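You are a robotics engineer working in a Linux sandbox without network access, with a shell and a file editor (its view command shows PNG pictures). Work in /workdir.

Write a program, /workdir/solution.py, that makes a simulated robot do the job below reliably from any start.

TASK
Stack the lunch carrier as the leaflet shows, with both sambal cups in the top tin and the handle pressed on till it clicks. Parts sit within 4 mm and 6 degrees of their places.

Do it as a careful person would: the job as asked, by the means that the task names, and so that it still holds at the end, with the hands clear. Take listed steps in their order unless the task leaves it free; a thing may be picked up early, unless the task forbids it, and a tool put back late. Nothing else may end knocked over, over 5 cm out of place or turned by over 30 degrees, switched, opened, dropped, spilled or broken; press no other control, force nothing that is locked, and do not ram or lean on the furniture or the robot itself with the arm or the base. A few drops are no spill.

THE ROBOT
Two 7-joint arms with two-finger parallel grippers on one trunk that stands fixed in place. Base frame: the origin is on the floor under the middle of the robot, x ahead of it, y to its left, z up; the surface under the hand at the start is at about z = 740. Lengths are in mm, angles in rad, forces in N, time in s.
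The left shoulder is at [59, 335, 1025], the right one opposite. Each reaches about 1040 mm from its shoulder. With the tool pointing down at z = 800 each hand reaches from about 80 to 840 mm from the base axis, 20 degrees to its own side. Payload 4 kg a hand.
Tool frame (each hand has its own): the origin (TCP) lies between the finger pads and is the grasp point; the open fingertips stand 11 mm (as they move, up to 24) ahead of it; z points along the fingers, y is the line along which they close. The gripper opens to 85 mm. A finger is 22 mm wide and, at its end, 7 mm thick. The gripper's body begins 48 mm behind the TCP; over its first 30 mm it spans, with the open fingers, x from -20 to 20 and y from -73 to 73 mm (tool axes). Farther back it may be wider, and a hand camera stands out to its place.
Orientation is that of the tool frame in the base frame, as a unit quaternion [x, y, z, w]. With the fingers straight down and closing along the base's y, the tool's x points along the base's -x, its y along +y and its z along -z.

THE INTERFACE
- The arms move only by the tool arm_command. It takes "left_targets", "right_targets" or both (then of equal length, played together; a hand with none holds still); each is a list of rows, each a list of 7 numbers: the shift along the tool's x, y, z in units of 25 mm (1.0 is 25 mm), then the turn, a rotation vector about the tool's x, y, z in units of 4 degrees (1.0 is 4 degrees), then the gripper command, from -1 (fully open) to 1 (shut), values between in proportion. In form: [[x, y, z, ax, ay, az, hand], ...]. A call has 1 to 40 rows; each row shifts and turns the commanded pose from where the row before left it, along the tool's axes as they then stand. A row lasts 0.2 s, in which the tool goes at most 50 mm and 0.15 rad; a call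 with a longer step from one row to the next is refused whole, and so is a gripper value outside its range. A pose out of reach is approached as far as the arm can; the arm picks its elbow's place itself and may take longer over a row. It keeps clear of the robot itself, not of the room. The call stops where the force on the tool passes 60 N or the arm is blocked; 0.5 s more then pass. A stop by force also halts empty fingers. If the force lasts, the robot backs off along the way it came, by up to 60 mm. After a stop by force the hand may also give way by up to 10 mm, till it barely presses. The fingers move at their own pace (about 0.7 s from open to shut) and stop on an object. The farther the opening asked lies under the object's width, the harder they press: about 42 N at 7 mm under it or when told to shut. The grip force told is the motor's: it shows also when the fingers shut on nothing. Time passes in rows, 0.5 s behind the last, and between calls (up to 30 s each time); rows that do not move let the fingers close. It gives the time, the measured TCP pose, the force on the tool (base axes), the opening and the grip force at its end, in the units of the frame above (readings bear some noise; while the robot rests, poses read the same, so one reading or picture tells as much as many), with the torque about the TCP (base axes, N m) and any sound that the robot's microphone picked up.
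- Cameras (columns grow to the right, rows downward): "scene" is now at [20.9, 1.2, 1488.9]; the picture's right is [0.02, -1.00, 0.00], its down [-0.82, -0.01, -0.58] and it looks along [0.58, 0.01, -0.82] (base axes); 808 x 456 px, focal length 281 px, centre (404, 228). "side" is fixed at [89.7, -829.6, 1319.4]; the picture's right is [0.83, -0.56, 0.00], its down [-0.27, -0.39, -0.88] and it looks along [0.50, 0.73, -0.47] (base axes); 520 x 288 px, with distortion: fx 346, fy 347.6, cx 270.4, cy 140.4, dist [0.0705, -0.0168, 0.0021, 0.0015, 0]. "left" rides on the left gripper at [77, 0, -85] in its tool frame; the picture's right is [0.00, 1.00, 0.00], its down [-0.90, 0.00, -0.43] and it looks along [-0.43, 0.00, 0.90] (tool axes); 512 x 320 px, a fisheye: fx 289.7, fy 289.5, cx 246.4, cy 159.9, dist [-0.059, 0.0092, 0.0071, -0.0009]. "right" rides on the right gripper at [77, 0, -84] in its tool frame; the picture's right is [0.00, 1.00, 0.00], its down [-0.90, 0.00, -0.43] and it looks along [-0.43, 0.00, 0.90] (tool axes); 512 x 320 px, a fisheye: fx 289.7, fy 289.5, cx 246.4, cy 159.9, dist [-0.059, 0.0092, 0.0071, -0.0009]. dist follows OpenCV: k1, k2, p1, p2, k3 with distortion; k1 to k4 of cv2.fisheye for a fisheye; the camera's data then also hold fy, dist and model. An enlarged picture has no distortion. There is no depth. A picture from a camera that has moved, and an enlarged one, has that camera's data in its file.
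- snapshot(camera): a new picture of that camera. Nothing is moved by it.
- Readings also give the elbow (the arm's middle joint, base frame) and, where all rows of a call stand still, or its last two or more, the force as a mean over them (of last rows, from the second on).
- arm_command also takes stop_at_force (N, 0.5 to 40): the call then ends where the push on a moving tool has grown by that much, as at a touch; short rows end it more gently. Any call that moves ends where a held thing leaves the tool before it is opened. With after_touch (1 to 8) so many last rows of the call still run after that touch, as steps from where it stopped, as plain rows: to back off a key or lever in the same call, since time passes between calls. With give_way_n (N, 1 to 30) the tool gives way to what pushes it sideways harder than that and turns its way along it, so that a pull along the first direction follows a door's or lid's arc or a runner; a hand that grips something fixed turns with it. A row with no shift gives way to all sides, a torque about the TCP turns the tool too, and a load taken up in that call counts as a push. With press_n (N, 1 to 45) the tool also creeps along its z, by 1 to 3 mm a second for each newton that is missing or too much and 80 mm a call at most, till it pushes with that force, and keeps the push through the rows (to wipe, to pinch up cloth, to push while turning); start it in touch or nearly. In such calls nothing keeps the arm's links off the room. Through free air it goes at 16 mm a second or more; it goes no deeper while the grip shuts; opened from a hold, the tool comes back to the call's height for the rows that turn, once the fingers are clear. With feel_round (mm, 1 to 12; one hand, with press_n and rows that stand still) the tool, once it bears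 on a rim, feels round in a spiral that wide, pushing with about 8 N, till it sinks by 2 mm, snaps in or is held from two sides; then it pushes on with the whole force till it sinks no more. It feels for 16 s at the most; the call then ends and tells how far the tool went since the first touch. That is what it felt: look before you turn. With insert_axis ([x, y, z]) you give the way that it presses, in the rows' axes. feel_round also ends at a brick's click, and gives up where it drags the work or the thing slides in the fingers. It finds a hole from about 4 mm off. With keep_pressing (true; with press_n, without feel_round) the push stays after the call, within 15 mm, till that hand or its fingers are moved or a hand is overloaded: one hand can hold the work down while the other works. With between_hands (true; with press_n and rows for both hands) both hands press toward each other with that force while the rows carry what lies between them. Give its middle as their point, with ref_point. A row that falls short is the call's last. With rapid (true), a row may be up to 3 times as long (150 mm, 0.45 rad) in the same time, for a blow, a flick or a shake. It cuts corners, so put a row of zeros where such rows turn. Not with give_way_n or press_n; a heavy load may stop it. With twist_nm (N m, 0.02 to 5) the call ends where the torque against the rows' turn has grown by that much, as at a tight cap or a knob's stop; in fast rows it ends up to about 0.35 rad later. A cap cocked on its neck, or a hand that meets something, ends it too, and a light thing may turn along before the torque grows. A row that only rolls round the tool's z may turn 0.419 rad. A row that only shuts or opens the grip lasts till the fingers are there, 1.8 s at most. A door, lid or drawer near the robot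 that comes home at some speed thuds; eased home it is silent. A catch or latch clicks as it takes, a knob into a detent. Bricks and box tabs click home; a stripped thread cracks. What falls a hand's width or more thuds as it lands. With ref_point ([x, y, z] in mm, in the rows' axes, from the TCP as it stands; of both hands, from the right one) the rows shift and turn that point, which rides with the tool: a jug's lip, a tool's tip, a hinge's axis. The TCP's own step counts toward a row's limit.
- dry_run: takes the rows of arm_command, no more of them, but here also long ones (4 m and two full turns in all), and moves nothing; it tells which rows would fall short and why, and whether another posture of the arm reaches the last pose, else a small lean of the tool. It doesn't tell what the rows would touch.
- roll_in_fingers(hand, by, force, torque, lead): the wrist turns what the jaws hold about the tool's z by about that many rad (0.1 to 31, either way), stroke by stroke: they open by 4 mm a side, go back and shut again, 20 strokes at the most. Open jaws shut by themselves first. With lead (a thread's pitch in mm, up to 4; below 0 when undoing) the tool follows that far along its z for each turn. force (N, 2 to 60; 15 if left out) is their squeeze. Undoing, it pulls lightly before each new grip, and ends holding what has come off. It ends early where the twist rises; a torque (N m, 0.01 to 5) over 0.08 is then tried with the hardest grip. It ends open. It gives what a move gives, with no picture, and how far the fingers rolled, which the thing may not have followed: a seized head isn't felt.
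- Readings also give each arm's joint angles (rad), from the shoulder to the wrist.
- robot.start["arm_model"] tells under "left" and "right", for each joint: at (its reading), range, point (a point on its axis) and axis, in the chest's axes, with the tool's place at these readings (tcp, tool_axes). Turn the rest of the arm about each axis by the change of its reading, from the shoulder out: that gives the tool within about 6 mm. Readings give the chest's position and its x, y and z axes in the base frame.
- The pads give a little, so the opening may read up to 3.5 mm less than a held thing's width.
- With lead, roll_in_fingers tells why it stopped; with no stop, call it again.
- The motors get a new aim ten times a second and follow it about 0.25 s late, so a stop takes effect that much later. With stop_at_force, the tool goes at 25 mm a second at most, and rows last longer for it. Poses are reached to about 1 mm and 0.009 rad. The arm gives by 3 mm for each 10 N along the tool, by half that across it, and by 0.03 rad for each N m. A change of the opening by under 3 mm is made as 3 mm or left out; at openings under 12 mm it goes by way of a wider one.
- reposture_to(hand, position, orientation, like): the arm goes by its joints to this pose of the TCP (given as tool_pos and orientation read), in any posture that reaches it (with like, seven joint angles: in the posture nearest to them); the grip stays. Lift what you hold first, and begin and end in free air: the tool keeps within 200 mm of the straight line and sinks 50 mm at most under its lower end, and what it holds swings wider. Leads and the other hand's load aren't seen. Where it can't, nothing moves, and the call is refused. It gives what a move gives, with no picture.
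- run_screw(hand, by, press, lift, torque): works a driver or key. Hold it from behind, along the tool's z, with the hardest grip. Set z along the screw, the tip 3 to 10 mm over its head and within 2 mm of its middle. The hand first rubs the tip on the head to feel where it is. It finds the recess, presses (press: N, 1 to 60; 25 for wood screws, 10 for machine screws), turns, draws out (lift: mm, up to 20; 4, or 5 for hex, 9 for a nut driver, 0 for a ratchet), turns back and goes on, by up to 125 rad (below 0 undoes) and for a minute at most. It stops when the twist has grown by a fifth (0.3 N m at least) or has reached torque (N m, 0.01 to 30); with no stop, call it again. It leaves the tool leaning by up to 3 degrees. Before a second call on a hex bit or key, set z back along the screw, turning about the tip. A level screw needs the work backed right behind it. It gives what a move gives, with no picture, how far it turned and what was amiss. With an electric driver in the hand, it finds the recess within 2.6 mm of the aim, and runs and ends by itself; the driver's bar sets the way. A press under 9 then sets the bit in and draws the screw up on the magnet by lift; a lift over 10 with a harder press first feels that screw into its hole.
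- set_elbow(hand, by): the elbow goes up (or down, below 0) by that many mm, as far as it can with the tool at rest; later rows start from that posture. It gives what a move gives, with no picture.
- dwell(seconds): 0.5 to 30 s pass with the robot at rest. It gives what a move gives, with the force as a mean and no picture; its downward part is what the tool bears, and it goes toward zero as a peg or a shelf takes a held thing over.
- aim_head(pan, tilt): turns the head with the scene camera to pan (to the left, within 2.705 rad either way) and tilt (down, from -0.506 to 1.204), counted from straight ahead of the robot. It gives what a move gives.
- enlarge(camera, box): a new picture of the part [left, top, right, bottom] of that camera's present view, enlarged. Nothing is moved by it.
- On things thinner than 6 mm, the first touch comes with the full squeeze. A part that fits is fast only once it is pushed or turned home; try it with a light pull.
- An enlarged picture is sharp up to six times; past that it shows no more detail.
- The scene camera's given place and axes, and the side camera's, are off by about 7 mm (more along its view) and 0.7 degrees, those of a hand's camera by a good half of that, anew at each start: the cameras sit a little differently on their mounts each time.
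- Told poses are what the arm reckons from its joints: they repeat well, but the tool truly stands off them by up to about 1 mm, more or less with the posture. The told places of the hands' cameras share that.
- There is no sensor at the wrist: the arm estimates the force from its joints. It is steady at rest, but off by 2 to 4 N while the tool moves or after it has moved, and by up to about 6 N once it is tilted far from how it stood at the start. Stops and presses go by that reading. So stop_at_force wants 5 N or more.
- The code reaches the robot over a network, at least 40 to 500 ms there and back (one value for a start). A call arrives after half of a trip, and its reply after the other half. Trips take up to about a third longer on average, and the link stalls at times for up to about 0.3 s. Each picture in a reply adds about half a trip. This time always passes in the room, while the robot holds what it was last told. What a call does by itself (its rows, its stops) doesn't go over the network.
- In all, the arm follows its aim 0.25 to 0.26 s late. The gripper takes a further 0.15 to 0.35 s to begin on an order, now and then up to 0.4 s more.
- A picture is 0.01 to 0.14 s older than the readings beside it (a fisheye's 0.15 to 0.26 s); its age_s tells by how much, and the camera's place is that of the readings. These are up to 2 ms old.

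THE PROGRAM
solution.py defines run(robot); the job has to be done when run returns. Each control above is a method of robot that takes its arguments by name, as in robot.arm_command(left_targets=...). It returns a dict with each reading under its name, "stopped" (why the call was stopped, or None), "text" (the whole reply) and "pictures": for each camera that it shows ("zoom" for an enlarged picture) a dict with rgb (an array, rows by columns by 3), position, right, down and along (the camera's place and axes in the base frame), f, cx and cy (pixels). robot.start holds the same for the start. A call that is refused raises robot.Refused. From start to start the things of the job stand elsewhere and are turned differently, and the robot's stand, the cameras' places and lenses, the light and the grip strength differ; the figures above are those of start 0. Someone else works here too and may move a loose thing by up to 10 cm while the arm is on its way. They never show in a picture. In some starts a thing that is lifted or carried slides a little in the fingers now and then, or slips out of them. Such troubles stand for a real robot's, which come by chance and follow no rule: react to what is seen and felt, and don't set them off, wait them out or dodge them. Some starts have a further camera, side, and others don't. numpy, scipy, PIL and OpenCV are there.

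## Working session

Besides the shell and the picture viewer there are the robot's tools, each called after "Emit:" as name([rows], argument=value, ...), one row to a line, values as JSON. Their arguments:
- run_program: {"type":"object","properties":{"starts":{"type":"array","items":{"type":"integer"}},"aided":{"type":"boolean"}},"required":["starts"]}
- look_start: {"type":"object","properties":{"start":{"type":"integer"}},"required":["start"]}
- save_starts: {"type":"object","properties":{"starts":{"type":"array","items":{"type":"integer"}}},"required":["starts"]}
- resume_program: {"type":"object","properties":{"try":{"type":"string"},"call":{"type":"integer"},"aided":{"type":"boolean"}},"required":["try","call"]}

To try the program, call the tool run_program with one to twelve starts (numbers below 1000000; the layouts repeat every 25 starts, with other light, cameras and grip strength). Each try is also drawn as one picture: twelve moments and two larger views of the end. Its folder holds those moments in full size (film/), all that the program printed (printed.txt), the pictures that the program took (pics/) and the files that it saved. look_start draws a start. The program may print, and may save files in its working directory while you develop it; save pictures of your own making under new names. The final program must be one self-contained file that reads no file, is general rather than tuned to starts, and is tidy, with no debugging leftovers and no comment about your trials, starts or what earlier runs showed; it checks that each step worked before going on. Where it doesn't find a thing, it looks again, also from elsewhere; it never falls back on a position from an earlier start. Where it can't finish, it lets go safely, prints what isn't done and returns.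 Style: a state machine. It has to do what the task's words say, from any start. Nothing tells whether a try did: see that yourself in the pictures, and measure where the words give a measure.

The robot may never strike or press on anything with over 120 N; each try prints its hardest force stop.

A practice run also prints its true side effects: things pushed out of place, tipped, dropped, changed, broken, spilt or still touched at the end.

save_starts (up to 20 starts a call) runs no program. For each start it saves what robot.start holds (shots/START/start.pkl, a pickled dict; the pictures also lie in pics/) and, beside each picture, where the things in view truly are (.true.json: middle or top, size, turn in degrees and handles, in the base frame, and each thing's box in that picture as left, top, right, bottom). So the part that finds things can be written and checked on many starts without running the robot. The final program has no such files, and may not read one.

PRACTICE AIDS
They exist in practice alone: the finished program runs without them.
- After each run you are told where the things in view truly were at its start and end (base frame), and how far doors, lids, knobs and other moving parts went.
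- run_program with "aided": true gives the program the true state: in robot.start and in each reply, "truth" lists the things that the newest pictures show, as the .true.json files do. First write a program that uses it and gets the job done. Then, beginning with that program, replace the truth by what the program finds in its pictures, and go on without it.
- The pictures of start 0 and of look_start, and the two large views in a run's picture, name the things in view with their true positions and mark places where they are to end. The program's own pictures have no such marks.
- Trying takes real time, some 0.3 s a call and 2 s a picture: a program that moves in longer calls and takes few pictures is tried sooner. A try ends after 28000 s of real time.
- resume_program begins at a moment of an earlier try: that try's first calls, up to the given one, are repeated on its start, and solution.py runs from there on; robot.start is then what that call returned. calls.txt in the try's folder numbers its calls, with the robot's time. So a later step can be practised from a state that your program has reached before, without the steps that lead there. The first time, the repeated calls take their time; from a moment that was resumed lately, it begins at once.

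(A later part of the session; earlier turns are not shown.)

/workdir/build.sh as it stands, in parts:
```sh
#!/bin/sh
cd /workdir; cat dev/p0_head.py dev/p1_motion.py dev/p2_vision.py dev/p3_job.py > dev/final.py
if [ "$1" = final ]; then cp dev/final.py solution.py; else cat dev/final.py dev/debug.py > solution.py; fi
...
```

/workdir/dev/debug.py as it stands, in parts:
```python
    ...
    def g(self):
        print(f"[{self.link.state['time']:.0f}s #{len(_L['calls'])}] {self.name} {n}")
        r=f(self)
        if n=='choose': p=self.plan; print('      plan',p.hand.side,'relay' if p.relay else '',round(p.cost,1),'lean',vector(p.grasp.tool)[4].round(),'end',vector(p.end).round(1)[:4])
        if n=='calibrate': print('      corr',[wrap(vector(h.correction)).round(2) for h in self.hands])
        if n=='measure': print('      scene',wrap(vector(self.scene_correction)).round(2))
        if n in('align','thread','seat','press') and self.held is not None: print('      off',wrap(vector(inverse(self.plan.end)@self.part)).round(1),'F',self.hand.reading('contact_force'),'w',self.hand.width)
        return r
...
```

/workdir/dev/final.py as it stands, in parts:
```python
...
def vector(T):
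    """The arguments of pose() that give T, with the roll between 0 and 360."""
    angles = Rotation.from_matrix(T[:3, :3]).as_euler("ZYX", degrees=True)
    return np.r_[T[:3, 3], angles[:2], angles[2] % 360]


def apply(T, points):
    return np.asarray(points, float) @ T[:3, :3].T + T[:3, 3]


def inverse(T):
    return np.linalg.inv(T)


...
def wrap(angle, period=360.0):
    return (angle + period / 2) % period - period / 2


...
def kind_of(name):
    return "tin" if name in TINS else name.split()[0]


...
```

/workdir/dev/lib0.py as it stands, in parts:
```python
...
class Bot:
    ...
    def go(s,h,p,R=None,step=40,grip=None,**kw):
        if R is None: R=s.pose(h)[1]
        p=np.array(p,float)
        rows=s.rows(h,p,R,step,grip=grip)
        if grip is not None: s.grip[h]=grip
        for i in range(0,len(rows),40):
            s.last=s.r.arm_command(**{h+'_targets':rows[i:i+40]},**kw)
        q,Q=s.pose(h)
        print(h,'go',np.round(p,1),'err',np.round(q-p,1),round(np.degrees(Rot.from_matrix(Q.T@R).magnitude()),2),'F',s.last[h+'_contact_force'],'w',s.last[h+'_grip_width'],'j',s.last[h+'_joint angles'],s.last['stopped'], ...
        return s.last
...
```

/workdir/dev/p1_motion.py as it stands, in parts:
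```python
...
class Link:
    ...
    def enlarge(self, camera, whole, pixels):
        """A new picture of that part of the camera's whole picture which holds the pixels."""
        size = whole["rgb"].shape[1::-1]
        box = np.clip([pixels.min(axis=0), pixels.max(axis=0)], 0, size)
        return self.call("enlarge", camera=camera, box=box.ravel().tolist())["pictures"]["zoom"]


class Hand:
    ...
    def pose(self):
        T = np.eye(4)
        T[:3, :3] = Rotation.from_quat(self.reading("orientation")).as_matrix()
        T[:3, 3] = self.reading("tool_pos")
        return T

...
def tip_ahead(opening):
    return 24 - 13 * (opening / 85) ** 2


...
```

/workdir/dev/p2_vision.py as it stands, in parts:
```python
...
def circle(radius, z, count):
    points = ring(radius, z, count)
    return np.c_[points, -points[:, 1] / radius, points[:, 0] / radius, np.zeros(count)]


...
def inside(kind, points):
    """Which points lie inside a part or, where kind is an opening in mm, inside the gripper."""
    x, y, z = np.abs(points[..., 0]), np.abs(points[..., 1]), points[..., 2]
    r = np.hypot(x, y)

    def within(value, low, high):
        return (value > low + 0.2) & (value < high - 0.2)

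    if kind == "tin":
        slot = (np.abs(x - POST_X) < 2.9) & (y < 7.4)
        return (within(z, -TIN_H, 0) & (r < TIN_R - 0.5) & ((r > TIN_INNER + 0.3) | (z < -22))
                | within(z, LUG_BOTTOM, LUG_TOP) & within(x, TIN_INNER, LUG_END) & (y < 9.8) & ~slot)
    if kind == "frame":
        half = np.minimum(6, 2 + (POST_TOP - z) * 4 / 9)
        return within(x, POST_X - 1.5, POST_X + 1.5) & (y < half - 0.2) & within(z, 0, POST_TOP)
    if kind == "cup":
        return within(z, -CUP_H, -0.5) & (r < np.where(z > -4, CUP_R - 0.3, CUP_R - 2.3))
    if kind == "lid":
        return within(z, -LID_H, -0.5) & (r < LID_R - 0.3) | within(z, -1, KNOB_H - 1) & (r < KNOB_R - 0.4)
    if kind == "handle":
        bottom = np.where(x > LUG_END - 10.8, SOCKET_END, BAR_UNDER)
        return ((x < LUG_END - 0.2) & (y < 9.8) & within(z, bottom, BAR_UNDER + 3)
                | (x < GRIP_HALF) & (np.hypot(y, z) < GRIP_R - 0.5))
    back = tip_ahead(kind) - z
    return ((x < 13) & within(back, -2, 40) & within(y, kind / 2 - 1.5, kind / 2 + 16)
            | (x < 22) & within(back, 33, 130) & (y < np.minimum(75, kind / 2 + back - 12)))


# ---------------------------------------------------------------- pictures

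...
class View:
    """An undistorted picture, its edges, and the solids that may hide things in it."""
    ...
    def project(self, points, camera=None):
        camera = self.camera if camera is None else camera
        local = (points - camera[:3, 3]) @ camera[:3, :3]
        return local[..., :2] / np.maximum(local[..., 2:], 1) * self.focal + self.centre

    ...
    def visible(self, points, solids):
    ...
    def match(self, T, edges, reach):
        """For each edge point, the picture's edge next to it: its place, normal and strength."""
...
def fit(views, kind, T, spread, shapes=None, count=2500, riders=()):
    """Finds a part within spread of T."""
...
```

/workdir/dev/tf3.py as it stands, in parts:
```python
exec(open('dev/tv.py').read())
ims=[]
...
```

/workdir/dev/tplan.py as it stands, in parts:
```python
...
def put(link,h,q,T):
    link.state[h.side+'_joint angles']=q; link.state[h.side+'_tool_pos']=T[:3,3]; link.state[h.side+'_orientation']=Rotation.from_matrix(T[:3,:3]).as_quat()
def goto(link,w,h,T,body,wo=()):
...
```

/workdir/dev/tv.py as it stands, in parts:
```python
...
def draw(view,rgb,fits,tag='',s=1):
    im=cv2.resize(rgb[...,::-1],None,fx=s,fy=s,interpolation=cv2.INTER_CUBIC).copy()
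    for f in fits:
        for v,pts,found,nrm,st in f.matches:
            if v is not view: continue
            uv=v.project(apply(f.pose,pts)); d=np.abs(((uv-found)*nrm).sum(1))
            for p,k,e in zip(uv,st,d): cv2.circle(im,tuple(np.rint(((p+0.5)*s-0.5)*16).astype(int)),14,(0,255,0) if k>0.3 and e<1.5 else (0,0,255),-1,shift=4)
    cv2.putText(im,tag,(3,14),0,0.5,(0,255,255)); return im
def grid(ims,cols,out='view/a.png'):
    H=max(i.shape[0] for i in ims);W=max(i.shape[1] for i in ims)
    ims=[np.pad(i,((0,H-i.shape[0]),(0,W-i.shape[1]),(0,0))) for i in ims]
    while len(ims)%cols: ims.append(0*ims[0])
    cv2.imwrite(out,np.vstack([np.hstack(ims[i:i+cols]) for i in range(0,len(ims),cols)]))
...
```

Emit:
run_program(starts=[21], aided=true)

```text
start 21: the program ran to its end; ended at 897 s after 364 calls; force stops 0; side effects: none; picture: runs/010_start21/film.png
truly, at the start (base frame, mm): lunch carrier frame middle [463.0, 0.0, 863.0], turned 88.0 degrees; green lunch tin middle [649.0, -101.0, 763.0], turned 81.0 degrees; yellow lunch tin middle [444.0, 402.0, 763.0], turned 131.0 degrees; blue lunch tin middle [458.0, -233.0, 763.0], turned -87.0 degrees; pink lunch tin middle [774.0, 319.0, 763.0], turned 82.0 degrees; cream lunch tin middle [431.0, 192.0, 763.0], turned -146.0 degrees; sambal cup middle [614.0, -347.0, 753.0], turned 96.0 degrees; sambal cup middle [615.0, -439.0, 753.0], turned 100.0 degrees; lunch carrier lid middle [439.0, -465.0, 756.0], turned -84.0 degrees; lunch carrier handle middle [603.0, 310.0, 749.0], turned 102.0 degrees
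truly, at the end (base frame, mm): lunch carrier frame middle [463.0, 0.0, 863.0], turned 88.0 degrees; green lunch tin middle [463.0, -1.0, 767.0], turned 88.0 degrees; yellow lunch tin middle [462.0, -1.0, 809.0], turned 87.0 degrees; blue lunch tin middle [463.0, -1.0, 851.0], turned -93.0 degrees; pink lunch tin middle [462.0, -1.0, 893.0], turned 88.0 degrees; cream lunch tin middle [462.0, 0.0, 935.0], turned -92.0 degrees; sambal cup middle [421.0, 482.0, 761.0], turned -5.0 degrees; sambal cup middle [462.0, 29.0, 932.0], turned 144.0 degrees; lunch carrier lid middle [439.0, -465.0, 756.0], turned -84.0 degrees; lunch carrier handle middle [603.0, 310.0, 749.0], turned 102.0 degrees
e s5 sup 0.58 d [-0.  -0.2  0.   0.   0.   0. ] err [ 0.5 -1.   0.5] -0.5
      fit#348 frame s20 sup 0.57 d [ 0.  -0.2  0.   0.   0.   0. ] err [ 0.5 -1.   0.5] -0.5
      fit#348 frame s20 sup 0.23 d [ -0.2  -2.7   0.  -17.9   0.    0. ] err [-1.8 -2.1  0.5] 11.5
      fit#348 frame s20 sup 0.31 d [ 2.1 -2.2  0.  17.7  0.   0. ] err [-2.3 -1.5  0.5] -12.9
      fit#348 frame s20 sup 0.24 d [ 1.8 -7.4  0.  19.3  0.   0. ] err [-1.8 -8.2  0.5] 78.7
      fit#348 frame s20 sup 0.12 d [ 3.8 -6.   0.   6.6  0.   0. ] err [-5.4  2.6  0.5] -53.9
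      fit#348 frame s20 sup 0.26 d [-2.  -1.3  0.  -5.3  0.   0. ] err [-1.3 -2.2  0.5] 84.2
lid, inspect: the carrier is not where it was last seen
[847s #348] lid recover
[847s #348] lid survey
      seen 2 of 3 missing {'lid'}
[852s #351] lid inspect
      fit#353 frame s5 sup 0.58 d [ 0.5  2.5  0.  -0.4  0.   0. ] err [ 0.5 -1.   0.5] -0.6
      fit#353 frame s20 sup 0.57 d [ 0.5  2.5  0.  -0.4  0.   0. ] err [ 0.5 -1.   0.5] -0.6
      fit#353 frame s20 sup 0.23 d [  1.6  -0.6   0.  -18.4   0.    0. ] err [-1.7 -2.1  0.5] 11.4
      fit#353 frame s20 sup 0.31 d [ 1.2  0.6  0.  17.5  0.   0. ] err [-2.1 -1.7  0.5] -12.7
      fit#353 frame s20 sup 0.21 d [ 6.4 -5.   0.  17.4  0.   0. ] err [ 0.8 -8.   0.5] 77.2
      fit#353 frame s20 sup 0.14 d [-4.9 -4.5  0.  12.4  0.   0. ] err [0.2 5.9 0.5] -47.8
      fit#353 frame s20 sup 0.24 d [  4.   -4.5   0.  -10.    0.    0. ] err [ 1.9 -5.   0.5] 79.8
lid, inspect: the carrier is not where it was last seen
[860s #353] lid recover
[860s #353] lid survey
      seen 2 of 3 missing {'lid'}
[866s #356] lid inspect
      fit#358 frame s5 sup 0.65 d [ 0.6  2.5  0.  -0.6  0.   0. ] err [ 0.4 -1.   0.5] -0.6
      fit#358 frame s20 sup 0.64 d [ 0.6  2.5  0.  -0.6  0.   0. ] err [ 0.4 -1.   0.5] -0.6
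      fit#358 frame s20 sup 0.26 d [  1.8  -0.7   0.  -18.5   0.    0. ] err [-1.8 -2.2  0.5] 11.5
      fit#358 frame s20 sup 0.23 d [ 1.   0.   0.  16.9  0.   0. ] err [-2.6 -1.2  0.5] -13.1
      fit#358 frame s20 sup 0.25 d [ 2.4 -4.5  0.  20.1  0.   0. ] err [-2.4 -5.4  0.5] 80.1
      fit#358 frame s20 sup 0.16 d [ 2.2 -3.7  0.   9.2  0.   0. ] err [-5.7  2.   0.5] -50.8
      fit#358 frame s20 sup 0.27 d [-0.5 -1.   0.  -6.   0.   0. ] err [-2.5 -1.3  0.5] 84.0
      fit#358 lid s3 sup 0.72 d [ 0.9 -1.2 -4.3 -0.   0.3 -0.1] err [ 23.2 463.2 207.7] -0.0
lid, inspect: it sits 4.5 mm and 0 degrees off its place
[874s #358] lid give_up
[892s #363] lid finish
Not done: lid, handle
```

```bash
cd /workdir; sed -n 1,75p runs/010_start21/printed.txt | cut -c1-150; echo ...; grep -n -E "^[a-z]|STOPPED|heard" runs/010_start21/printed.txt | cut -c1-220
```

```text
[1s #1] green survey
      seen 10 of 10 missing set()
[10s #6] green calibrate
      fit#8 tin s36 sup 0.99 d [ 8.6  1.   5.5  0.   0.1 -0.3] err [-0.3 -0.6  5.5] 0.1
      fit#8 tin s2 sup 0.97 d [ 0.   0.  -0.   0.  -0.  -0.2] err [-0.3 -0.6  5.5] 0.1
      fit#10 tin s16 sup 0.96 d [1.1 0.9 5.7 0.1 0.4 1.1] err [-1.7 -0.3  5.7] 0.2
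      fit#10 tin s2 sup 0.95 d [-0.1 -0.  -0.1 -0.  -0.3  0.4] err [-1.6 -0.4  5.5] 0.2
      fit#12 tin s16 sup 0.99 d [-0.7  0.3  5.5 -0.   0.1  0.8] err [-1.3 -1.1  5.5] 0.1
      fit#12 tin s2 sup 0.98 d [ 0.  -0.  -0.   0.   0.   0.2] err [-1.3 -1.   5.5] 0.1
      corr [array([ 0.3 , -1.23,  5.21,  0.02,  0.05,  0.33]), array([0., 0., 0., 0., 0., 0.])]
[32s #12] green calibrate
      fit#15 tin s36 sup 0.61 d [  9.7  -1.1 -16.7   0.6  -1.5  -0.5] err [  2.6   3.5 -16.7] 0.2
      fit#15 tin s2 sup 0.60 d [-0.  -0.1  0.   0.  -0.1  0.6] err [  2.7   3.5 -16.7] 0.2
green, calibrate: the blue tin is not where it was last seen
[44s #15] green recover
[44s #15] green survey
      seen 10 of 10 missing set()
[48s #18] green calibrate
      fit#20 tin s36 sup 0.65 d [ 7.1 -1.2  1.2  0.4  0.8  0.2] err [2.8 1.  1.2] -0.0
      fit#20 tin s2 sup 0.66 d [-0.6  0.1  2.9 -0.1 -3.4 -1. ] err [2.7 0.4 4.1] -0.1
green, calibrate: the blue tin is not where it was last seen
[58s #20] green recover
[58s #20] green survey
      seen 10 of 10 missing set()
[62s #23] green calibrate
      fit#25 tin s36 sup 1.00 d [11.3  3.8  8.6  1.2  0.4 -0.9] err [1.5 4.8 8.6] -0.1
      fit#25 tin s2 sup 1.00 d [ 0.   0.  -0.  -0.   0.1 -0.1] err [1.4 4.8 8.6] -0.1
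      fit#27 tin s16 sup 0.99 d [-7.2 -4.6  9.  -0.   0.4  1.6] err [ 4.8 -3.1  9. ] -0.1
      fit#27 tin s2 sup 0.99 d [ 0.  -0.  -0.1  0.   0.1  0.3] err [ 4.9 -3.1  8.9] -0.1
      fit#29 tin s16 sup 0.98 d [-3.3  5.8  8.6 -0.   0.   1.2] err [-1.3 -5.4  8.6] -0.2
      fit#29 tin s2 sup 0.99 d [-0.  -0.  -0.  -0.  -0.1  0.1] err [-1.3 -5.4  8.5] -0.2
      corr [array([ 0.3 , -1.23,  5.21,  0.02,  0.05,  0.33]), array([-1.66,  1.98, 10.13, -0.12, -0.38,  0.5 ])]
[84s #29] green measure
      fit#32 frame s5 sup 0.83 d [ 4.8  5.6  0.  -3.2  0.   0. ] err [-1.  -1.3  0.5] -0.6
      fit#32 frame s20 sup 0.84 d [ 4.8  5.6  0.  -3.2  0.   0. ] err [-1.  -1.2  0.5] -0.6
      fit#32 frame s20 sup 0.38 d [7.  2.8 0.  0.  0.  0. ] err [-1.4 -1.4  0.5] 32.6
      fit#32 frame s20 sup 0.53 d [-1.4 13.5  0.  20.9  0.   0. ] err [-7.8 -0.5  0.5] -6.5
      fit#32 frame s20 sup 0.29 d [  7.5  -1.    0.  -19.3   0.    0. ] err [-1.4 -1.4  0.5] 43.3
      fit#32 frame s20 sup 0.34 d [ -2.9   7.    0.  -15.    0.    0. ] err [-1.4 -1.4  0.5] -72.4
      fit#32 frame s20 sup 0.35 d [ 6.  -4.6  0.  15.1  0.   0. ] err [-1.4 -1.4  0.5] -72.3
      scene [-1.05  1.15 -3.44 -0.26 -0.3  -0.16]
[96s #32] green survey
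      seen 10 of 10 missing set()
[101s #35] green choose
      plan right  0.0 lean 0.0 end [462.   -1.2 790.   87.4]
[101s #35] green look
      fit#37 tin s14 sup 0.95 d [ 0.3 -0.7 -0.2  0.7  0.   0. ] err [-0.2 -0.7 -0.2] -0.2
      fit#39 tin s4 sup 0.97 d [ 0.1 -0.1 -0.3  0.1  0.   0. ] err [-0.  -0.6 -0.5] -0.1
[115s #39] green take
      fit#44 tin s4 sup 0.97 d [ 0.4 -0.7 -1.1  0.3 -0.1  0.4] err [ 0.6 -0.8 -0.6] 0.3
[123s #44] green carry
[129s #45] green align
      fit#47 tin s4 sup 0.95 d [-0.4 -0.1 -0.2 -0.   0.1  0.1] err [ 0.7 -0.8 -1.4] 0.3
      fit#47 frame s4 sup 0.74 d [ 0.  -0.8  0.   0.   0.   0. ] err [-0.2 -1.3  0.5] -0.6
      fit#47 frame s1.5 sup 0.58 d [0.2 0.  0.  0.  0.  0. ] err [-0.2 -1.1  0.5] -0.6
      off [  -0.4   -0.2 -105.3   -0.1   -0.2   -0.1] F [ 0.5 -0.5 -2.6] w 4.1
[132s #48] green thread
      fit#52 tin s4 sup 0.91 d [ 0.  -0.   0.2  0.  -0.1  0. ] err [ 0.9 -1.  -0.9] -0.2
      off [   1.    -0.1 -153.1    0.4   -0.2   -0.1] F [ 1.8 -1.1 -2.3] w 4.1
[139s #52] green seat
      off [-0.2 -0.3 -1.3 -0.1 -0.2 -0.1] F [ 1.6  1.1 -0.1] w 4.1
[156s #58] green pull_nearer
[156s #58] green release
[159s #60] green inspect
      fit#62 frame s5 sup 0.89 d [ 0.6 -0.4  0.  -0.1  0.   0. ] err [ 0.2 -0.5  0.5] -0.8
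      fit#62 tin s3 sup 0.96 d [-0.3  0.7  2.2 -0.2 -0.7 -1.1] err [-0.6 -0.8  2.2] 0.0
[163s #62] yellow survey
      seen 9 of 9 missing set()
[168s #65] yellow choose
      plan left  0.1 lean 0.0 end [463.2  -0.5 832.  -92.8]
[168s #65] yellow look
      fit#67 tin s14 sup 0.96 d [ 0.1 -0.1 -0.4 -0.1  0.   0. ] err [-0.8 -0.7 -0.4] 0.2
      fit#69 tin s4 sup 0.13 d [ 0.8 -3.6  0.9  3.1  0.   0. ] err [-73.6 -41.7   0.6] 3.4
yellow, look: it is not where it was last seen
[180s #69] yellow recover
...
14:green, calibrate: the blue tin is not where it was last seen
21:green, calibrate: the blue tin is not where it was last seen
74:yellow, look: it is not where it was last seen
153:pink, inspect: the carrier is not where it was last seen
165:pink, inspect: the carrier is not where it was last seen
188:      STOPPED stopped in row 4 (left hand): the held thing left the tool; the commanded pose is now the measured one
189:cream, carry: the left arm was stopped in row 4 (left hand): the held thing left the tool; the commanded pose is now the measured one
248:cup 2, align: the carrier is not where it was last seen
262:cup 2, inspect: it is not seen in the carrier
290:cup 2, measure: the carrier is not where it was last seen
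316:cup 2, seat: it sticks 21 mm over its place
332:lid, set_down: it is not seen in the fingers
335:      heard thud
336:      STOPPED stopped in row 17 (left hand): the held thing left the tool; the commanded pose is now the measured one
337:lid, survey: the left arm was stopped in row 17 (left hand): the held thing left the tool; the commanded pose is now the measured one
350:lid, set_down: it is not seen in the fingers
361:lid, align: it is not seen in the fingers
374:lid, inspect: it sits 4.7 mm and 1 degrees off its place
387:lid, align: it is not seen in the fingers
399:lid, inspect: the carrier is not where it was last seen
411:lid, inspect: the carrier is not where it was last seen
424:lid, inspect: it sits 4.5 mm and 0 degrees off its place
```

View /workdir/runs/010_start21/film.png

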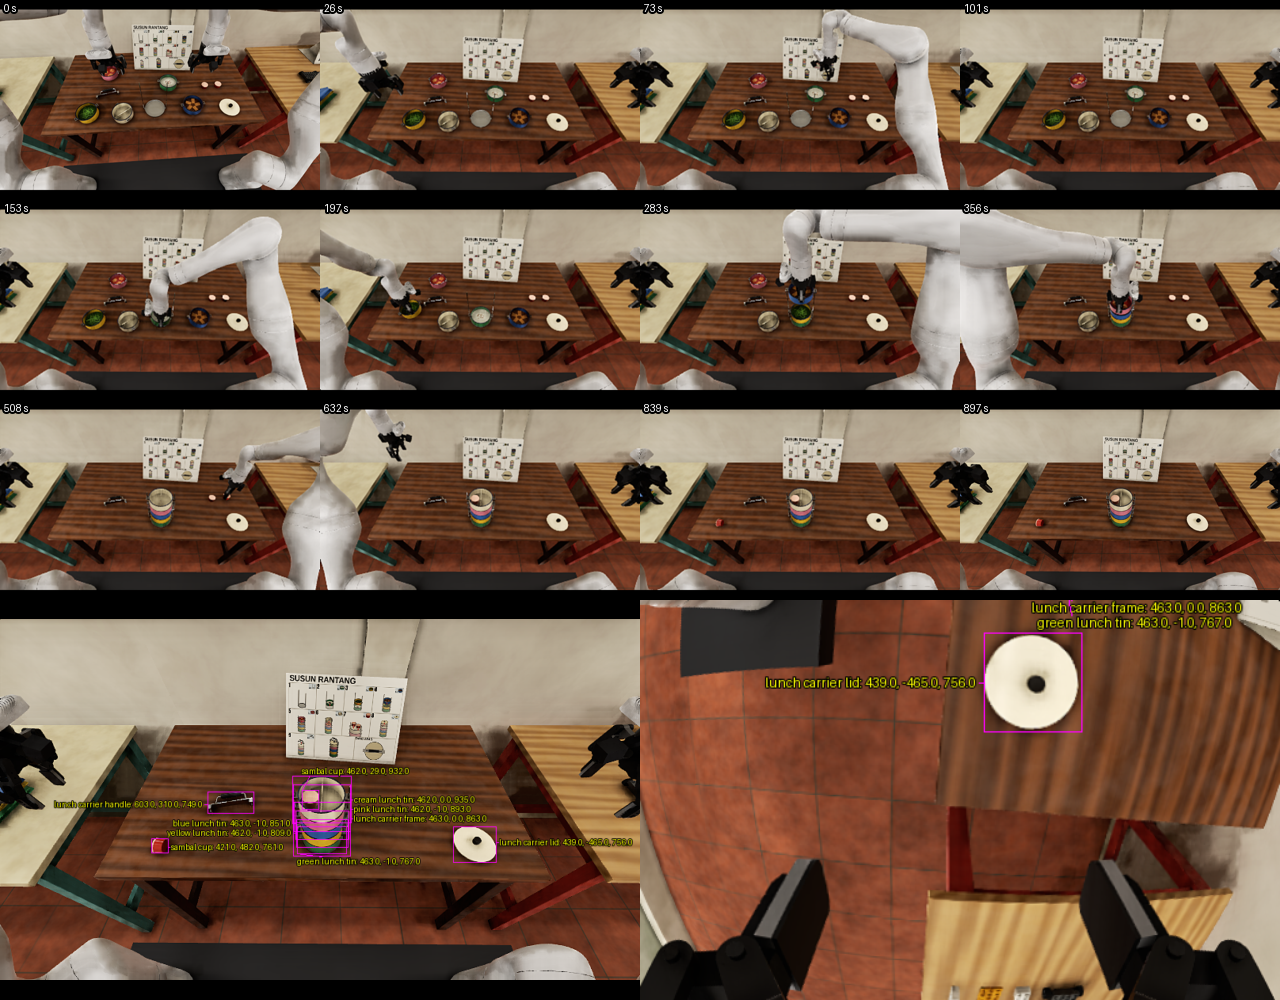

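```bash
cd /workdir; sed -n 136,152p runs/010_start21/printed.txt | cut -c1-130; echo ...; sed -n 178,340p runs/010_start21/printed.txt | grep -v "frame s20" | cut -c1-130
```

```text
      fit#143 frame s4 sup 0.72 d [1.1 0.9 0.  0.  0.  0. ] err [-0.5 -0.7  0.5] -0.5
      fit#143 frame s1.5 sup 0.72 d [ 0.1 -0.   0.   0.   0.   0. ] err [-0.4 -0.6  0.5] -0.5
      off [ -0.2  -0.2 128.9  -0.1  -0.4  -0.1] F [ 1.2 -1.5 -2.8] w 4.1
[343s #146] pink thread
      fit#150 tin s4 sup 0.93 d [ 0.6 -0.5  0.6 -0.2 -0.1 -0.1] err [-0.6 -0.4 -1.1] -0.6
      off [-0.7 -0.7 79.3  0.1  0.1  0. ] F [ 1.8 -1.  -2.3] w 4.1
[350s #150] pink seat
      off [ 0.3 -0.3 -0.8 -0.1 -0.5  0.3] F [ 1.  -1.4  0.7] w 4.1
[359s #153] pink release
[363s #155] pink inspect
      fit#157 frame s5 sup 0.61 d [-0.6 -0.1  0.   0.1  0.   0. ] err [-0.4 -1.2  0.5] -0.4
      fit#157 frame s20 sup 0.59 d [-1.1  0.   0.   0.1  0.   0. ] err [-0.5 -1.7  0.5] -0.4
      fit#157 frame s20 sup 0.49 d [-0.7  1.7  0.  -3.6  0.   0. ] err [-1.6 -2.   0.5] 25.9
      fit#157 frame s20 sup 0.49 d [-1.8  0.2  0.  17.9  0.   0. ] err [-1.5 -2.   0.5] -12.6
      fit#157 frame s20 sup 0.44 d [  0.3   1.8   0.  -15.9   0.    0. ] err [-1.6 -1.9  0.5] 43.6
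      fit#157 frame s20 sup 0.48 d [ -1.7  -0.7   0.  -16.5   0.    0. ] err [-1.6 -2.   0.5] -77.0
      fit#157 frame s20 sup 0.48 d [ 1.1  1.4  0.  13.5  0.   0. ] err [-1.6 -2.   0.5] -76.9
...
[393s #167] cream survey
      seen 6 of 6 missing set()
[398s #170] cream choose
      plan left  0.1 lean 0.0 end [461.   -1.9 958.   86.4]
[398s #170] cream look
      fit#172 tin s14 sup 0.93 d [-0.  -0.   0.  -0.1  0.   0. ] err [-1.3 -0.5  0. ] 0.1
      fit#174 tin s4 sup 0.97 d [-0.7  0.8 -0.1 -0.   0.   0. ] err [-2.3 -0.2 -0.1] 0.0
[411s #174] cream take
      fit#179 tin s4 sup 0.98 d [-1.8  1.7  0.  -1.7 -0.3 -0.1] err [-2.5 -0.2 -0.1] -0.6
[419s #179] cream carry
      STOPPED stopped in row 4 (left hand): the held thing left the tool; the commanded pose is now the measured one
cream, carry: the left arm was stopped in row 4 (left hand): the held thing left the tool; the commanded pose is now the measured 
[421s #180] cream recover
[425s #182] cream survey
      seen 6 of 6 missing set()
[430s #185] cream choose
      plan left  0.1 lean 0.0 end [461.   -1.9 958.   86.4]
[430s #185] cream look
      fit#187 tin s14 sup 0.93 d [-0.   0.4  0.2 -0.1  0.   0. ] err [-1.3  0.5  0.2] -0.1
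      fit#189 tin s4 sup 0.97 d [-0.9  0.3 -0.3 -0.   0.   0. ] err [-2.2  0.3 -0.1] -0.1
[443s #189] cream take
      fit#194 tin s4 sup 0.99 d [-1.8  2.  -0.2 -1.9 -0.4 -0.3] err [-2.6  0.6 -0.4] 0.1
[451s #194] cream carry
[457s #195] cream align
      fit#197 tin s4 sup 0.87 d [ 0.4  1.  -0.8 -0.3 -0.4  0.9] err [-2.6 -1.1 -1.2] -0.1
      fit#197 frame s4 sup 0.82 d [0.1 1.2 0.  0.  0.  0. ] err [-3.2 -1.7  0.5] -1.6
      fit#197 frame s1.5 sup 0.80 d [0.  0.1 0.  0.  0.  0. ] err [-3.3 -1.6  0.5] -1.6
      off [ 0.  -0.6 87.1 -0.2  0.1 -0. ] F [ 2.1 -1.2 -2.2] w 4.1
[461s #199] cream thread
      fit#203 tin s4 sup 0.89 d [ 0.1 -0.2  0.9  0.4  0.6 -0.9] err [-2.2 -1.   0.2] -0.1
      off [ 0.5  0.1 38.3  0.2  0.3 -0.1] F [-0.1 -0.9  0.2] w 4.1
[468s #203] cream seat
      off [-0.2  0.5 -0.1  0.2 -0.   0.2] F [ 2.2 -1.9  2.5] w 4.1
[475s #206] cream release
[479s #208] cream inspect
      fit#210 frame s5 sup 0.81 d [ 0.6 -0.6  0.   1.9  0.   0. ] err [-2.7 -1.1  0.5] 0.3
      fit#210 tin s3 sup 0.94 d [-0.  -0.   0.1 -0.8 -0.4  0.3] err [-1.6 -1.1  0.1] -0.5
[481s #210] cup 1 survey
      seen 5 of 5 missing set()
[488s #213] cup 1 choose
      plan right  0.1 lean 0.0 end [461.2  27.9 946.   88.3]
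[488s #213] cup 1 look
      fit#215 cup s14 sup 1.00 d [-0.   3.1 -0.9  0.   0.   0. ] err [ 0.2 -1.1 -0.4] 0.0
      fit#217 cup s4 sup 0.95 d [-0.3 -0.1 -0.5  0.   0.   0. ] err [-0.1 -1.2 -0.8] 0.0
[500s #217] cup 1 take
      fit#222 cup s4 sup 0.85 d [-0.9 -0.8 -1.3  0.   1.8 -1.7] err [-1.  -1.2 -2.6] -0.0
[508s #222] cup 1 carry
[515s #223] cup 1 align
      fit#224 cup s4 sup 0.85 d [-0.3  0.1 -2.2  0.   3.6  1.7] err [ 0.8 -2.1 -4.7] -0.0
      fit#224 frame s4 sup 0.92 d [ 0.6 -1.7  0.   0.   0.   0. ] err [-1.  -0.6  0.5] 0.3
      off [-0.2 -0.1 54.1  0.  -0.3 -0.3] F [ 0.4  0.4 -1.9] w 42.8
[519s #226] cup 1 seat
      off [ 0.   0.2 -2.1  0.1  0.3  0.3] F [ 0.8 -0.4 -0.5] w 42.8
[526s #229] cup 1 release
[529s #231] cup 1 inspect
      fit#233 frame s5 sup 0.79 d [-0.4 -0.3  0.  -0.   0.   0. ] err [-0.7 -1.   0.5] 0.3
      fit#233 cup s3 sup 0.97 d [-0.3  0.  -2.1 -0.   0.6  1.3] err [ 1.1 -1.3 -1.6] -0.0
[532s #233] cup 2 survey
      seen 4 of 4 missing set()
[537s #236] cup 2 choose
      plan right  0.1 lean 0.0 end [461.4 -30.  946.   88.3]
[537s #236] cup 2 look
      fit#238 cup s14 sup 1.00 d [-0.1  2.  -1.   0.   0.   0. ] err [ 0.3 -1.2 -0.5] 0.0
      fit#240 cup s4 sup 0.90 d [-0.3 -0.1  0.1  0.   0.   0. ] err [-0.  -1.3 -0.4] 0.0
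[548s #240] cup 2 take
      fit#245 cup s4 sup 0.80 d [-3.5 -0.9 -6.3  0.   1.4  0.1] err [-2.5 -3.2 -6.9] -0.0
[556s #245] cup 2 carry
[563s #246] cup 2 align
      fit#247 cup s4 sup 0.74 d [ 2.1  0.3  2.4 -0.   3.9 -0.2] err [ 0.7 -2.4 -4.8] -0.0
      fit#247 frame s4 sup 0.00 d [0. 0. 0. 0. 0. 0.] err [-0.7 -1.   0.5] 0.3
cup 2, align: the carrier is not where it was last seen
[563s #247] cup 2 recover
[563s #247] cup 2 survey
      seen 3 of 3 missing set()
[572s #251] cup 2 inspect
      fit#253 frame s5 sup 0.76 d [-0.1 -0.2  0.  -1.5  0.   0. ] err [-1.6 -0.4  0.5] -1.5
      fit#253 cup s3 sup 0.26 d [-4.3  2.6 13.2 -0.   0.1 -0.4] err [ -5.3 -62.4  13.7] -0.0
      fit#253 cup s10 sup 0.26 d [-1.7 12.8  5.7 -0.  -3.6 -1.2] err [-15.3 -59.3   6.2] -0.0
cup 2, inspect: it is not seen in the carrier
[580s #253] cup 2 recover
[580s #253] cup 2 survey
      seen 3 of 3 missing set()
[585s #256] cup 2 choose
      plan right relay 0.0 lean -5.0 end [590.  60. 767.  45.]
[585s #256] cup 2 carry
[597s #257] cup 2 set_down
      fit#258 cup s4 sup 0.79 d [ 0.3 -0.  -0.8 -0.   0.2 -0. ] err [-1.5 -2.4 -6.2] -0.0
[608s #263] cup 2 survey
      seen 3 of 4 missing {'cup 2'}
[614s #266] cup 2 sweep
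      seen 1 of 4 missing {'cup 2', 'lid'}
      seen 0 of 4 missing {'cup 2', 'handle', 'lid'}
      seen 2 of 4 missing {'cup 2', 'lid'}
      seen 1 of 4 missing {'cup 2', 'lid'}
      seen 2 of 4 missing {'handle'}
      seen 0 of 4 missing {'cup 2', 'handle', 'lid'}
      seen 2 of 4 missing {'cup 2', 'handle'}
      seen 3 of 4 missing {'cup 2'}
[659s #283] cup 2 measure
      fit#285 frame s5 sup 0.19 d [ 5.4 -2.6  0.   5.3  0.   0. ] err [ 181.9 -713.4    0.5] -1.7
cup 2, measure: the carrier is not where it was last seen
[664s #285] cup 2 recover
[664s #285] cup 2 survey
      seen 3 of 4 missing {'cup 2'}
[669s #288] cup 2 measure
      fit#290 frame s5 sup 0.80 d [0.6 1.4 0.  0.3 0.  0. ] err [-0.6 -1.   0.5] 0.2
      scene [-1.05  1.15 -3.44 -0.26 -0.3  -0.16]
[677s #290] cup 2 choose
      plan left  0.1 lean 0.0 end [463.3  28.  946.   88.2]
[682s #291] cup 2 look
      fit#293 cup s14 sup 1.00 d [-2.2  2.  -0.8  0.   0.   0. ] err [-1.9 -0.2 -0.3] 0.0
      fit#295 cup s4 sup 0.95 d [-0.8 -0.7 -0.6  0.   0.   0. ] err [-2.7 -0.9 -0.9] 0.0
[691s #295] cup 2 take
      fit#300 cup s4 sup 0.85 d [-2.4  1.2 -3.1 -0.   0.6  1. ] err [-4.2 -2.2 -4.8] -0.0
[699s #300] cup 2 carry
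[705s #301] cup 2 align
      fit#302 cup s4 sup 0.88 d [ 1.7  0.5 -0.2 -0.   4.4 -0.9] err [-2.5 -3.4 -4.7] -0.0
      fit#302 frame s4 sup 0.91 d [ 0.4 -2.5  0.   0.   0.   0. ] err [-3.1 -1.3  0.5] 0.2
      off [ 0.2 -0.9 54.4  0.2  0.  -0.2] F [ 2.4 -2.  -1.6] w 42.3
[708s #303] cup 2 seat
cup 2, seat: it sticks 21 mm over its place
[712s #305] cup 2 recover
[712s #305] cup 2 survey
      seen 3 of 3 missing set()
[724s #309] cup 2 inspect
      fit#311 frame s5 sup 0.75 d [-0.2  2.3  0.   0.1  0.   0. ] err [-0.8 -1.1  0.5] 0.4
      fit#311 cup s3 sup 0.97 d [ 0.3  0.  -1.7 -0.  -0.6 -1.7] err [ 1.1 -1.4 -1.2] -0.0
[732s #311] lid survey
      seen 2 of 3 missing {'lid'}
[737s #314] lid choose
      plan left relay 0 lean -5.0 end [650.  60. 748.   0.]
[737s #314] lid carry
[747s #315] lid set_down
      fit#316 lid s4 sup 0.00 d [-1.6 -1.2 -2.6 -0.  -3.8 -1.2] err [210.8 524.7  38.8] 0.0
      fit#316 lid s10 sup 0.00 d [-11.8   8.5   7.8  -0.  -13.1   9.1] err [200.5 534.4  49.2] 0.0
      fit#316 lid s18 sup 0.29 d [-20.9  17.3   3.    0.2 -21.9   3.9] err [191.5 543.2  44.4] 0.0
lid, set_down: it is not seen in the fingers
[747s #316] lid recover
[747s #316] lid survey
      heard thud
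      STOPPED stopped in row 17 (left hand): the held thing left the tool; the commanded pose is now the measured one
lid, survey: the left arm was stopped in row 17 (left hand): the held thing left the tool; the commanded pose is now the measured 
[752s #317] lid recover
[752s #317] lid survey
      seen 2 of 3 missing {'lid'}
```

```bash
cd /workdir; ls runs/010_start21/pics | sed -n 9,16p; cat > dev/tr.py <<'E'
exec(open('dev/tv.py').read())
import glob
class Run:
    def __init__(s,d):
        s.d=d; s.start,s.calls=pickle.load(open(d+'/calls.pkl','rb'))
        t=open(d+'/printed.txt').read()
        m=re.findall(r'corr \[array\(\[(.*?)\]\), array\(\[(.*?)\]\)',t); s.corr={k:pose(*eval(v)) for k,v in zip(('left','right'),m[-1])} if m else {}
        m=re.findall(r'scene \[(.*?)\]',t); s.corr['scene']=pose(*map(float,m[-1].split())) if m else np.eye(4)
        s.files=sorted(glob.glob(d+'/pics/*_zoom.png')); s.z=[i+1 for i,c in enumerate(s.calls) if c[0]=='enlarge']
    def view(s,n,corr=True):
        c,a,r=s.calls[n-1]; p=dict(r['pictures']['zoom']); p['rgb']=cv2.imread(s.files[s.z.index(n)])[...,::-1].copy(); side=a['camera']
        st={}
        for q in s.calls[:n]: st.update(q[2])
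        sol=[]
        if side!='scene':
            T=np.eye(4); T[:3,:3]=Rotation.from_quat(st[side+'_orientation']).as_matrix(); T[:3,3]=st[side+'_tool_pos']; sol=[(st[side+'_grip_width'],T)]
        v=View(p,s.corr.get(side,np.eye(4)) if corr else np.eye(4),sol); v.rgb=p['rgb']; v.truth=st.get('truth'); v.tool=sol and sol[0][1]; v.side=side
        return v
def tr(v,n,near=None):
    c=[T for k,T in map(truth_pose,v.truth) if k==n]
    return min(c,key=lambda T:np.linalg.norm(T[:3,3]-(v.tool[:3,3] if near is None else near)))
E
cat > dev/s4.py <<'E'
exec(open('dev/tr.py').read())
R=Run('runs/010_start21'); ims=[]
for n,name,sp in ((20,'blue',(3,3,3,2,1,1)),(245,'cup',(2,2,0,0,0,0)),(224,'cup',(2,2,0,0,0,0)),(157,'pink',(3,3,3,2,1,1)),(47,'green',(3,3,3,2,1,1)),(240,'cup',(2,2,0,0,0,0))):
    v=R.view(n); T=tr(v,name); f=fit([v],kind_of(name),T,sp); fs=[f]
    if n in(157,47):
        v.solids.append(('tin',f.pose)); g=fit([v],'frame',tr(v,'frame'),(3,3,0,2,0,0),['tips']); fs.append(g); print(g.support,vector(g.pose).round(1))
    print(n,f.support,(f.pose[:3,3]-T[:3,3]).round(1),v.strong); ims.append(draw(v,v.rgb,fs,str(n)))
grid(ims,3)
E
python3 dev/s4.py
```

```text
005_scene.json
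005_scene.png
006_zoom.json
006_zoom.png
007_zoom.json
007_zoom.png
010_zoom.json
010_zoom.png
20 0.9861751152073732 [ 0.5 -1.  -0.5] 0.045
245 0.6666666666666666 [ 0.5 -0.4  0. ] 0.045
224 0.6666666666666666 [ 1.  -1.3  0. ] 0.045
0.6818181818181818 [462.9   0.  740.   87.8   0.    0. ]
157 0.8938053097345132 [-0.3 -0.8 -0.1] 0.063363925
0.6 [462.1  -1.  740.   86.8   0.    0. ]
47 1.0 [ 0.2 -0.7  0.8] 0.045
240 0.9436619718309859 [ 0.2 -1.   0. ] 0.045
```

View /workdir/view/a.png

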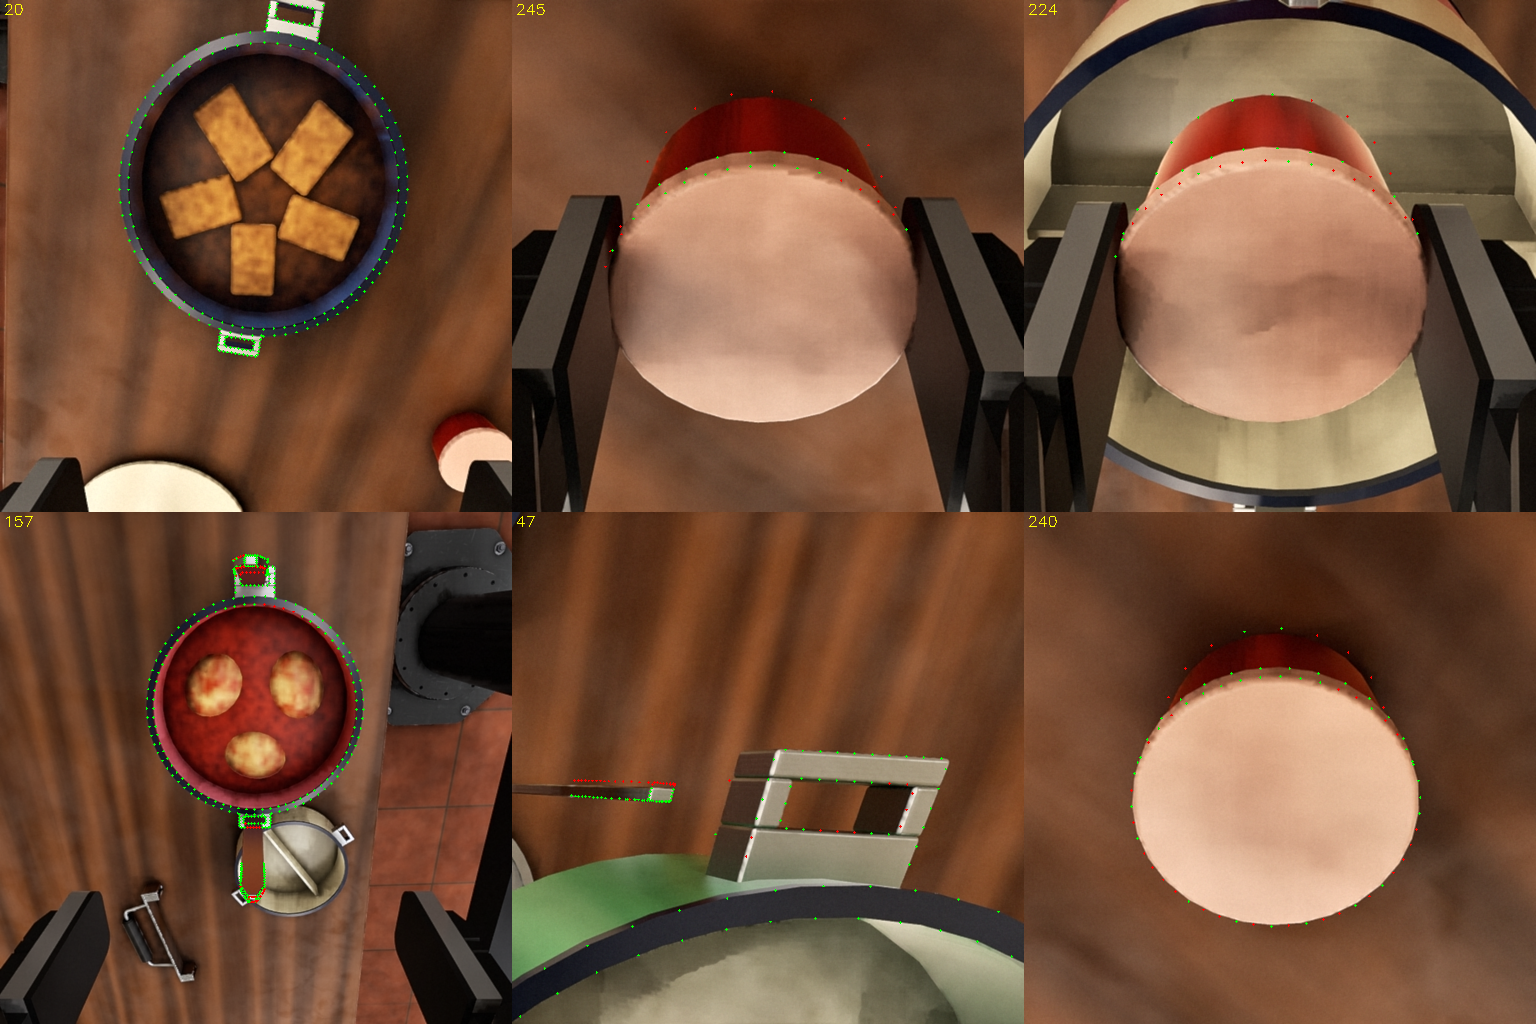

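```bash
cd /workdir; python3 - <<'E'
s=open('dev/p2_vision.py').read()
a=s.index('    back = tip_ahead(kind) - z'); b=s.index('# ---------------------------------------------------------------- pictures')
s=s[:a]+'''    back, aside = tip_ahead(kind) - z, y - kind / 2
    return ((x < 12.5) & within(back, -1.5, 42) & within(aside, -0.5, 16)
            | (x < 21) & within(back, 33, 130) & within(aside, np.minimum(-0.5, 45 - back), back - 10) & (y < 76)
            | (x < 22) & within(z, -130, -44) & (y < 45))


'''+s[b:]
open('dev/p2_vision.py','w').write(s)
E
cat > dev/s5.py <<'E'
exec(open('dev/tr.py').read())
R=Run('runs/010_start21')
V=[R.view(n) for n in (215,217,238,240,222,245,293,295,300,302,224,247)]
P=[]
for v in V:
    T=tr(v,'cup'); T[2,3]+=0.5; f=fit([v],'cup',T,(3,3,0,0,0,0)); P.append(f.pose)
# radial residual per circle, by direction
for name,(r,z) in dict(top=(22,-0.5),low=(22,-3.5),bottom=(19.5,-27)).items():
    out=[]
    for v,T in zip(V,P):
        e=circle(r,z,72); m=v.visible(apply(T,e[:,:3]),[('cup',T)]); e=e[m]
        eye=apply(inverse(T),v.camera[:3,3]); c=(e[:,:2]@eye[:2])/np.linalg.norm(eye[:2])/r
        found,n,st=v.match(T,e,1.2); uv=v.project(apply(T,e[:,:3])); uo=v.project(apply(T,e[:,:3]*[1+1/r,1+1/r,1]))
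        d=((found-uv)*n).sum(1)/((uo-uv)*n).sum(1)
        out.append([np.median(d[(c>lo)&(c<=hi)&(st>0.3)]) if ((c>lo)&(c<=hi)&(st>0.3)).any() else np.nan for lo,hi in((-1.1,-0.6),(-0.6,0.2),(0.5,1.1))])
    print(name); print(np.array(out).T.round(1))
for v,T in zip(V,P):
    f=fit([v],'cup',T,(4,4,4,0,4,4)); print(round(f.support,2),wrap(vector(inverse(T)@f.pose)).round(1),end=';')
E
python3 dev/s5.py
```

```text
top
[[-0.2 -0.6 -0.2 -0.5 -0.3 -0.6  nan -0.7 -0.6  0.2 -0.   0. ]
 [-0.2 -0.4 -0.2 -0.4 -0.2  0.1  nan -0.4  0.  -0.2 -0.6 -0.7]
 [-0.  -0.1 -0.  -0.1 -0.1 -0.1  nan -0.1 -0.1 -0.  -0.1 -0.1]]
low
[[ nan  nan  nan  nan  nan  nan  nan  nan  nan  nan  nan  nan]
 [ 0.1 -0.   0.1  0.1  0.3  nan  nan -0.  -0.1  0.2  nan  nan]
 [-0.2  0.2 -0.2  0.1 -0.   0.2  nan  0.2  0.2 -0.2 -0.5 -1. ]]
bottom
[[ nan  nan  nan  nan  nan  nan  nan  nan  nan  nan  nan  nan]
 [ nan  nan  nan  nan  nan  nan  nan  nan  nan  nan  nan  nan]
 [ nan -0.4  nan -0.2 -0.9 -0.9  nan -0.2 -0.7  nan -1.4  nan]]
0.98 [-0.   0.2 -1.5  0.   1.4  0.1];0.9 [-0.4  0.6 -1.8 -0.   0.1 -0.1];1.0 [-0.1  0.2 -1.6  0.   0.1  1.1];0.94 [-0.3  0.5 -1.5  0.   0.1 -0.1];0.86 [-0.9  2.7 -3.6  0.   1.3  1.8];0.92 [-3.   1.2 -4.   0.   0.7  2.3];0.0 [0. 0. 0. 0. 0. 0.];0.95 [-0.4  0.5 -1.6 -0.  -0.1 -0.6];0.91 [-2.3  1.3 -3.4  0.   1.5  0.8];0.77 [-2.8  3.1 -3.8 -0.   1.   0.5];0.89 [-1.7  1.8 -3.7  0.   1.   3.8];0.84 [-2.3  1.8 -4.2 -0.   2.7  3.1];<string>:802: RuntimeWarning: Mean of empty slice.
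numpy/_core/_methods.py:136: RuntimeWarning: invalid value encountered in divide
  ret = um.true_divide(
```

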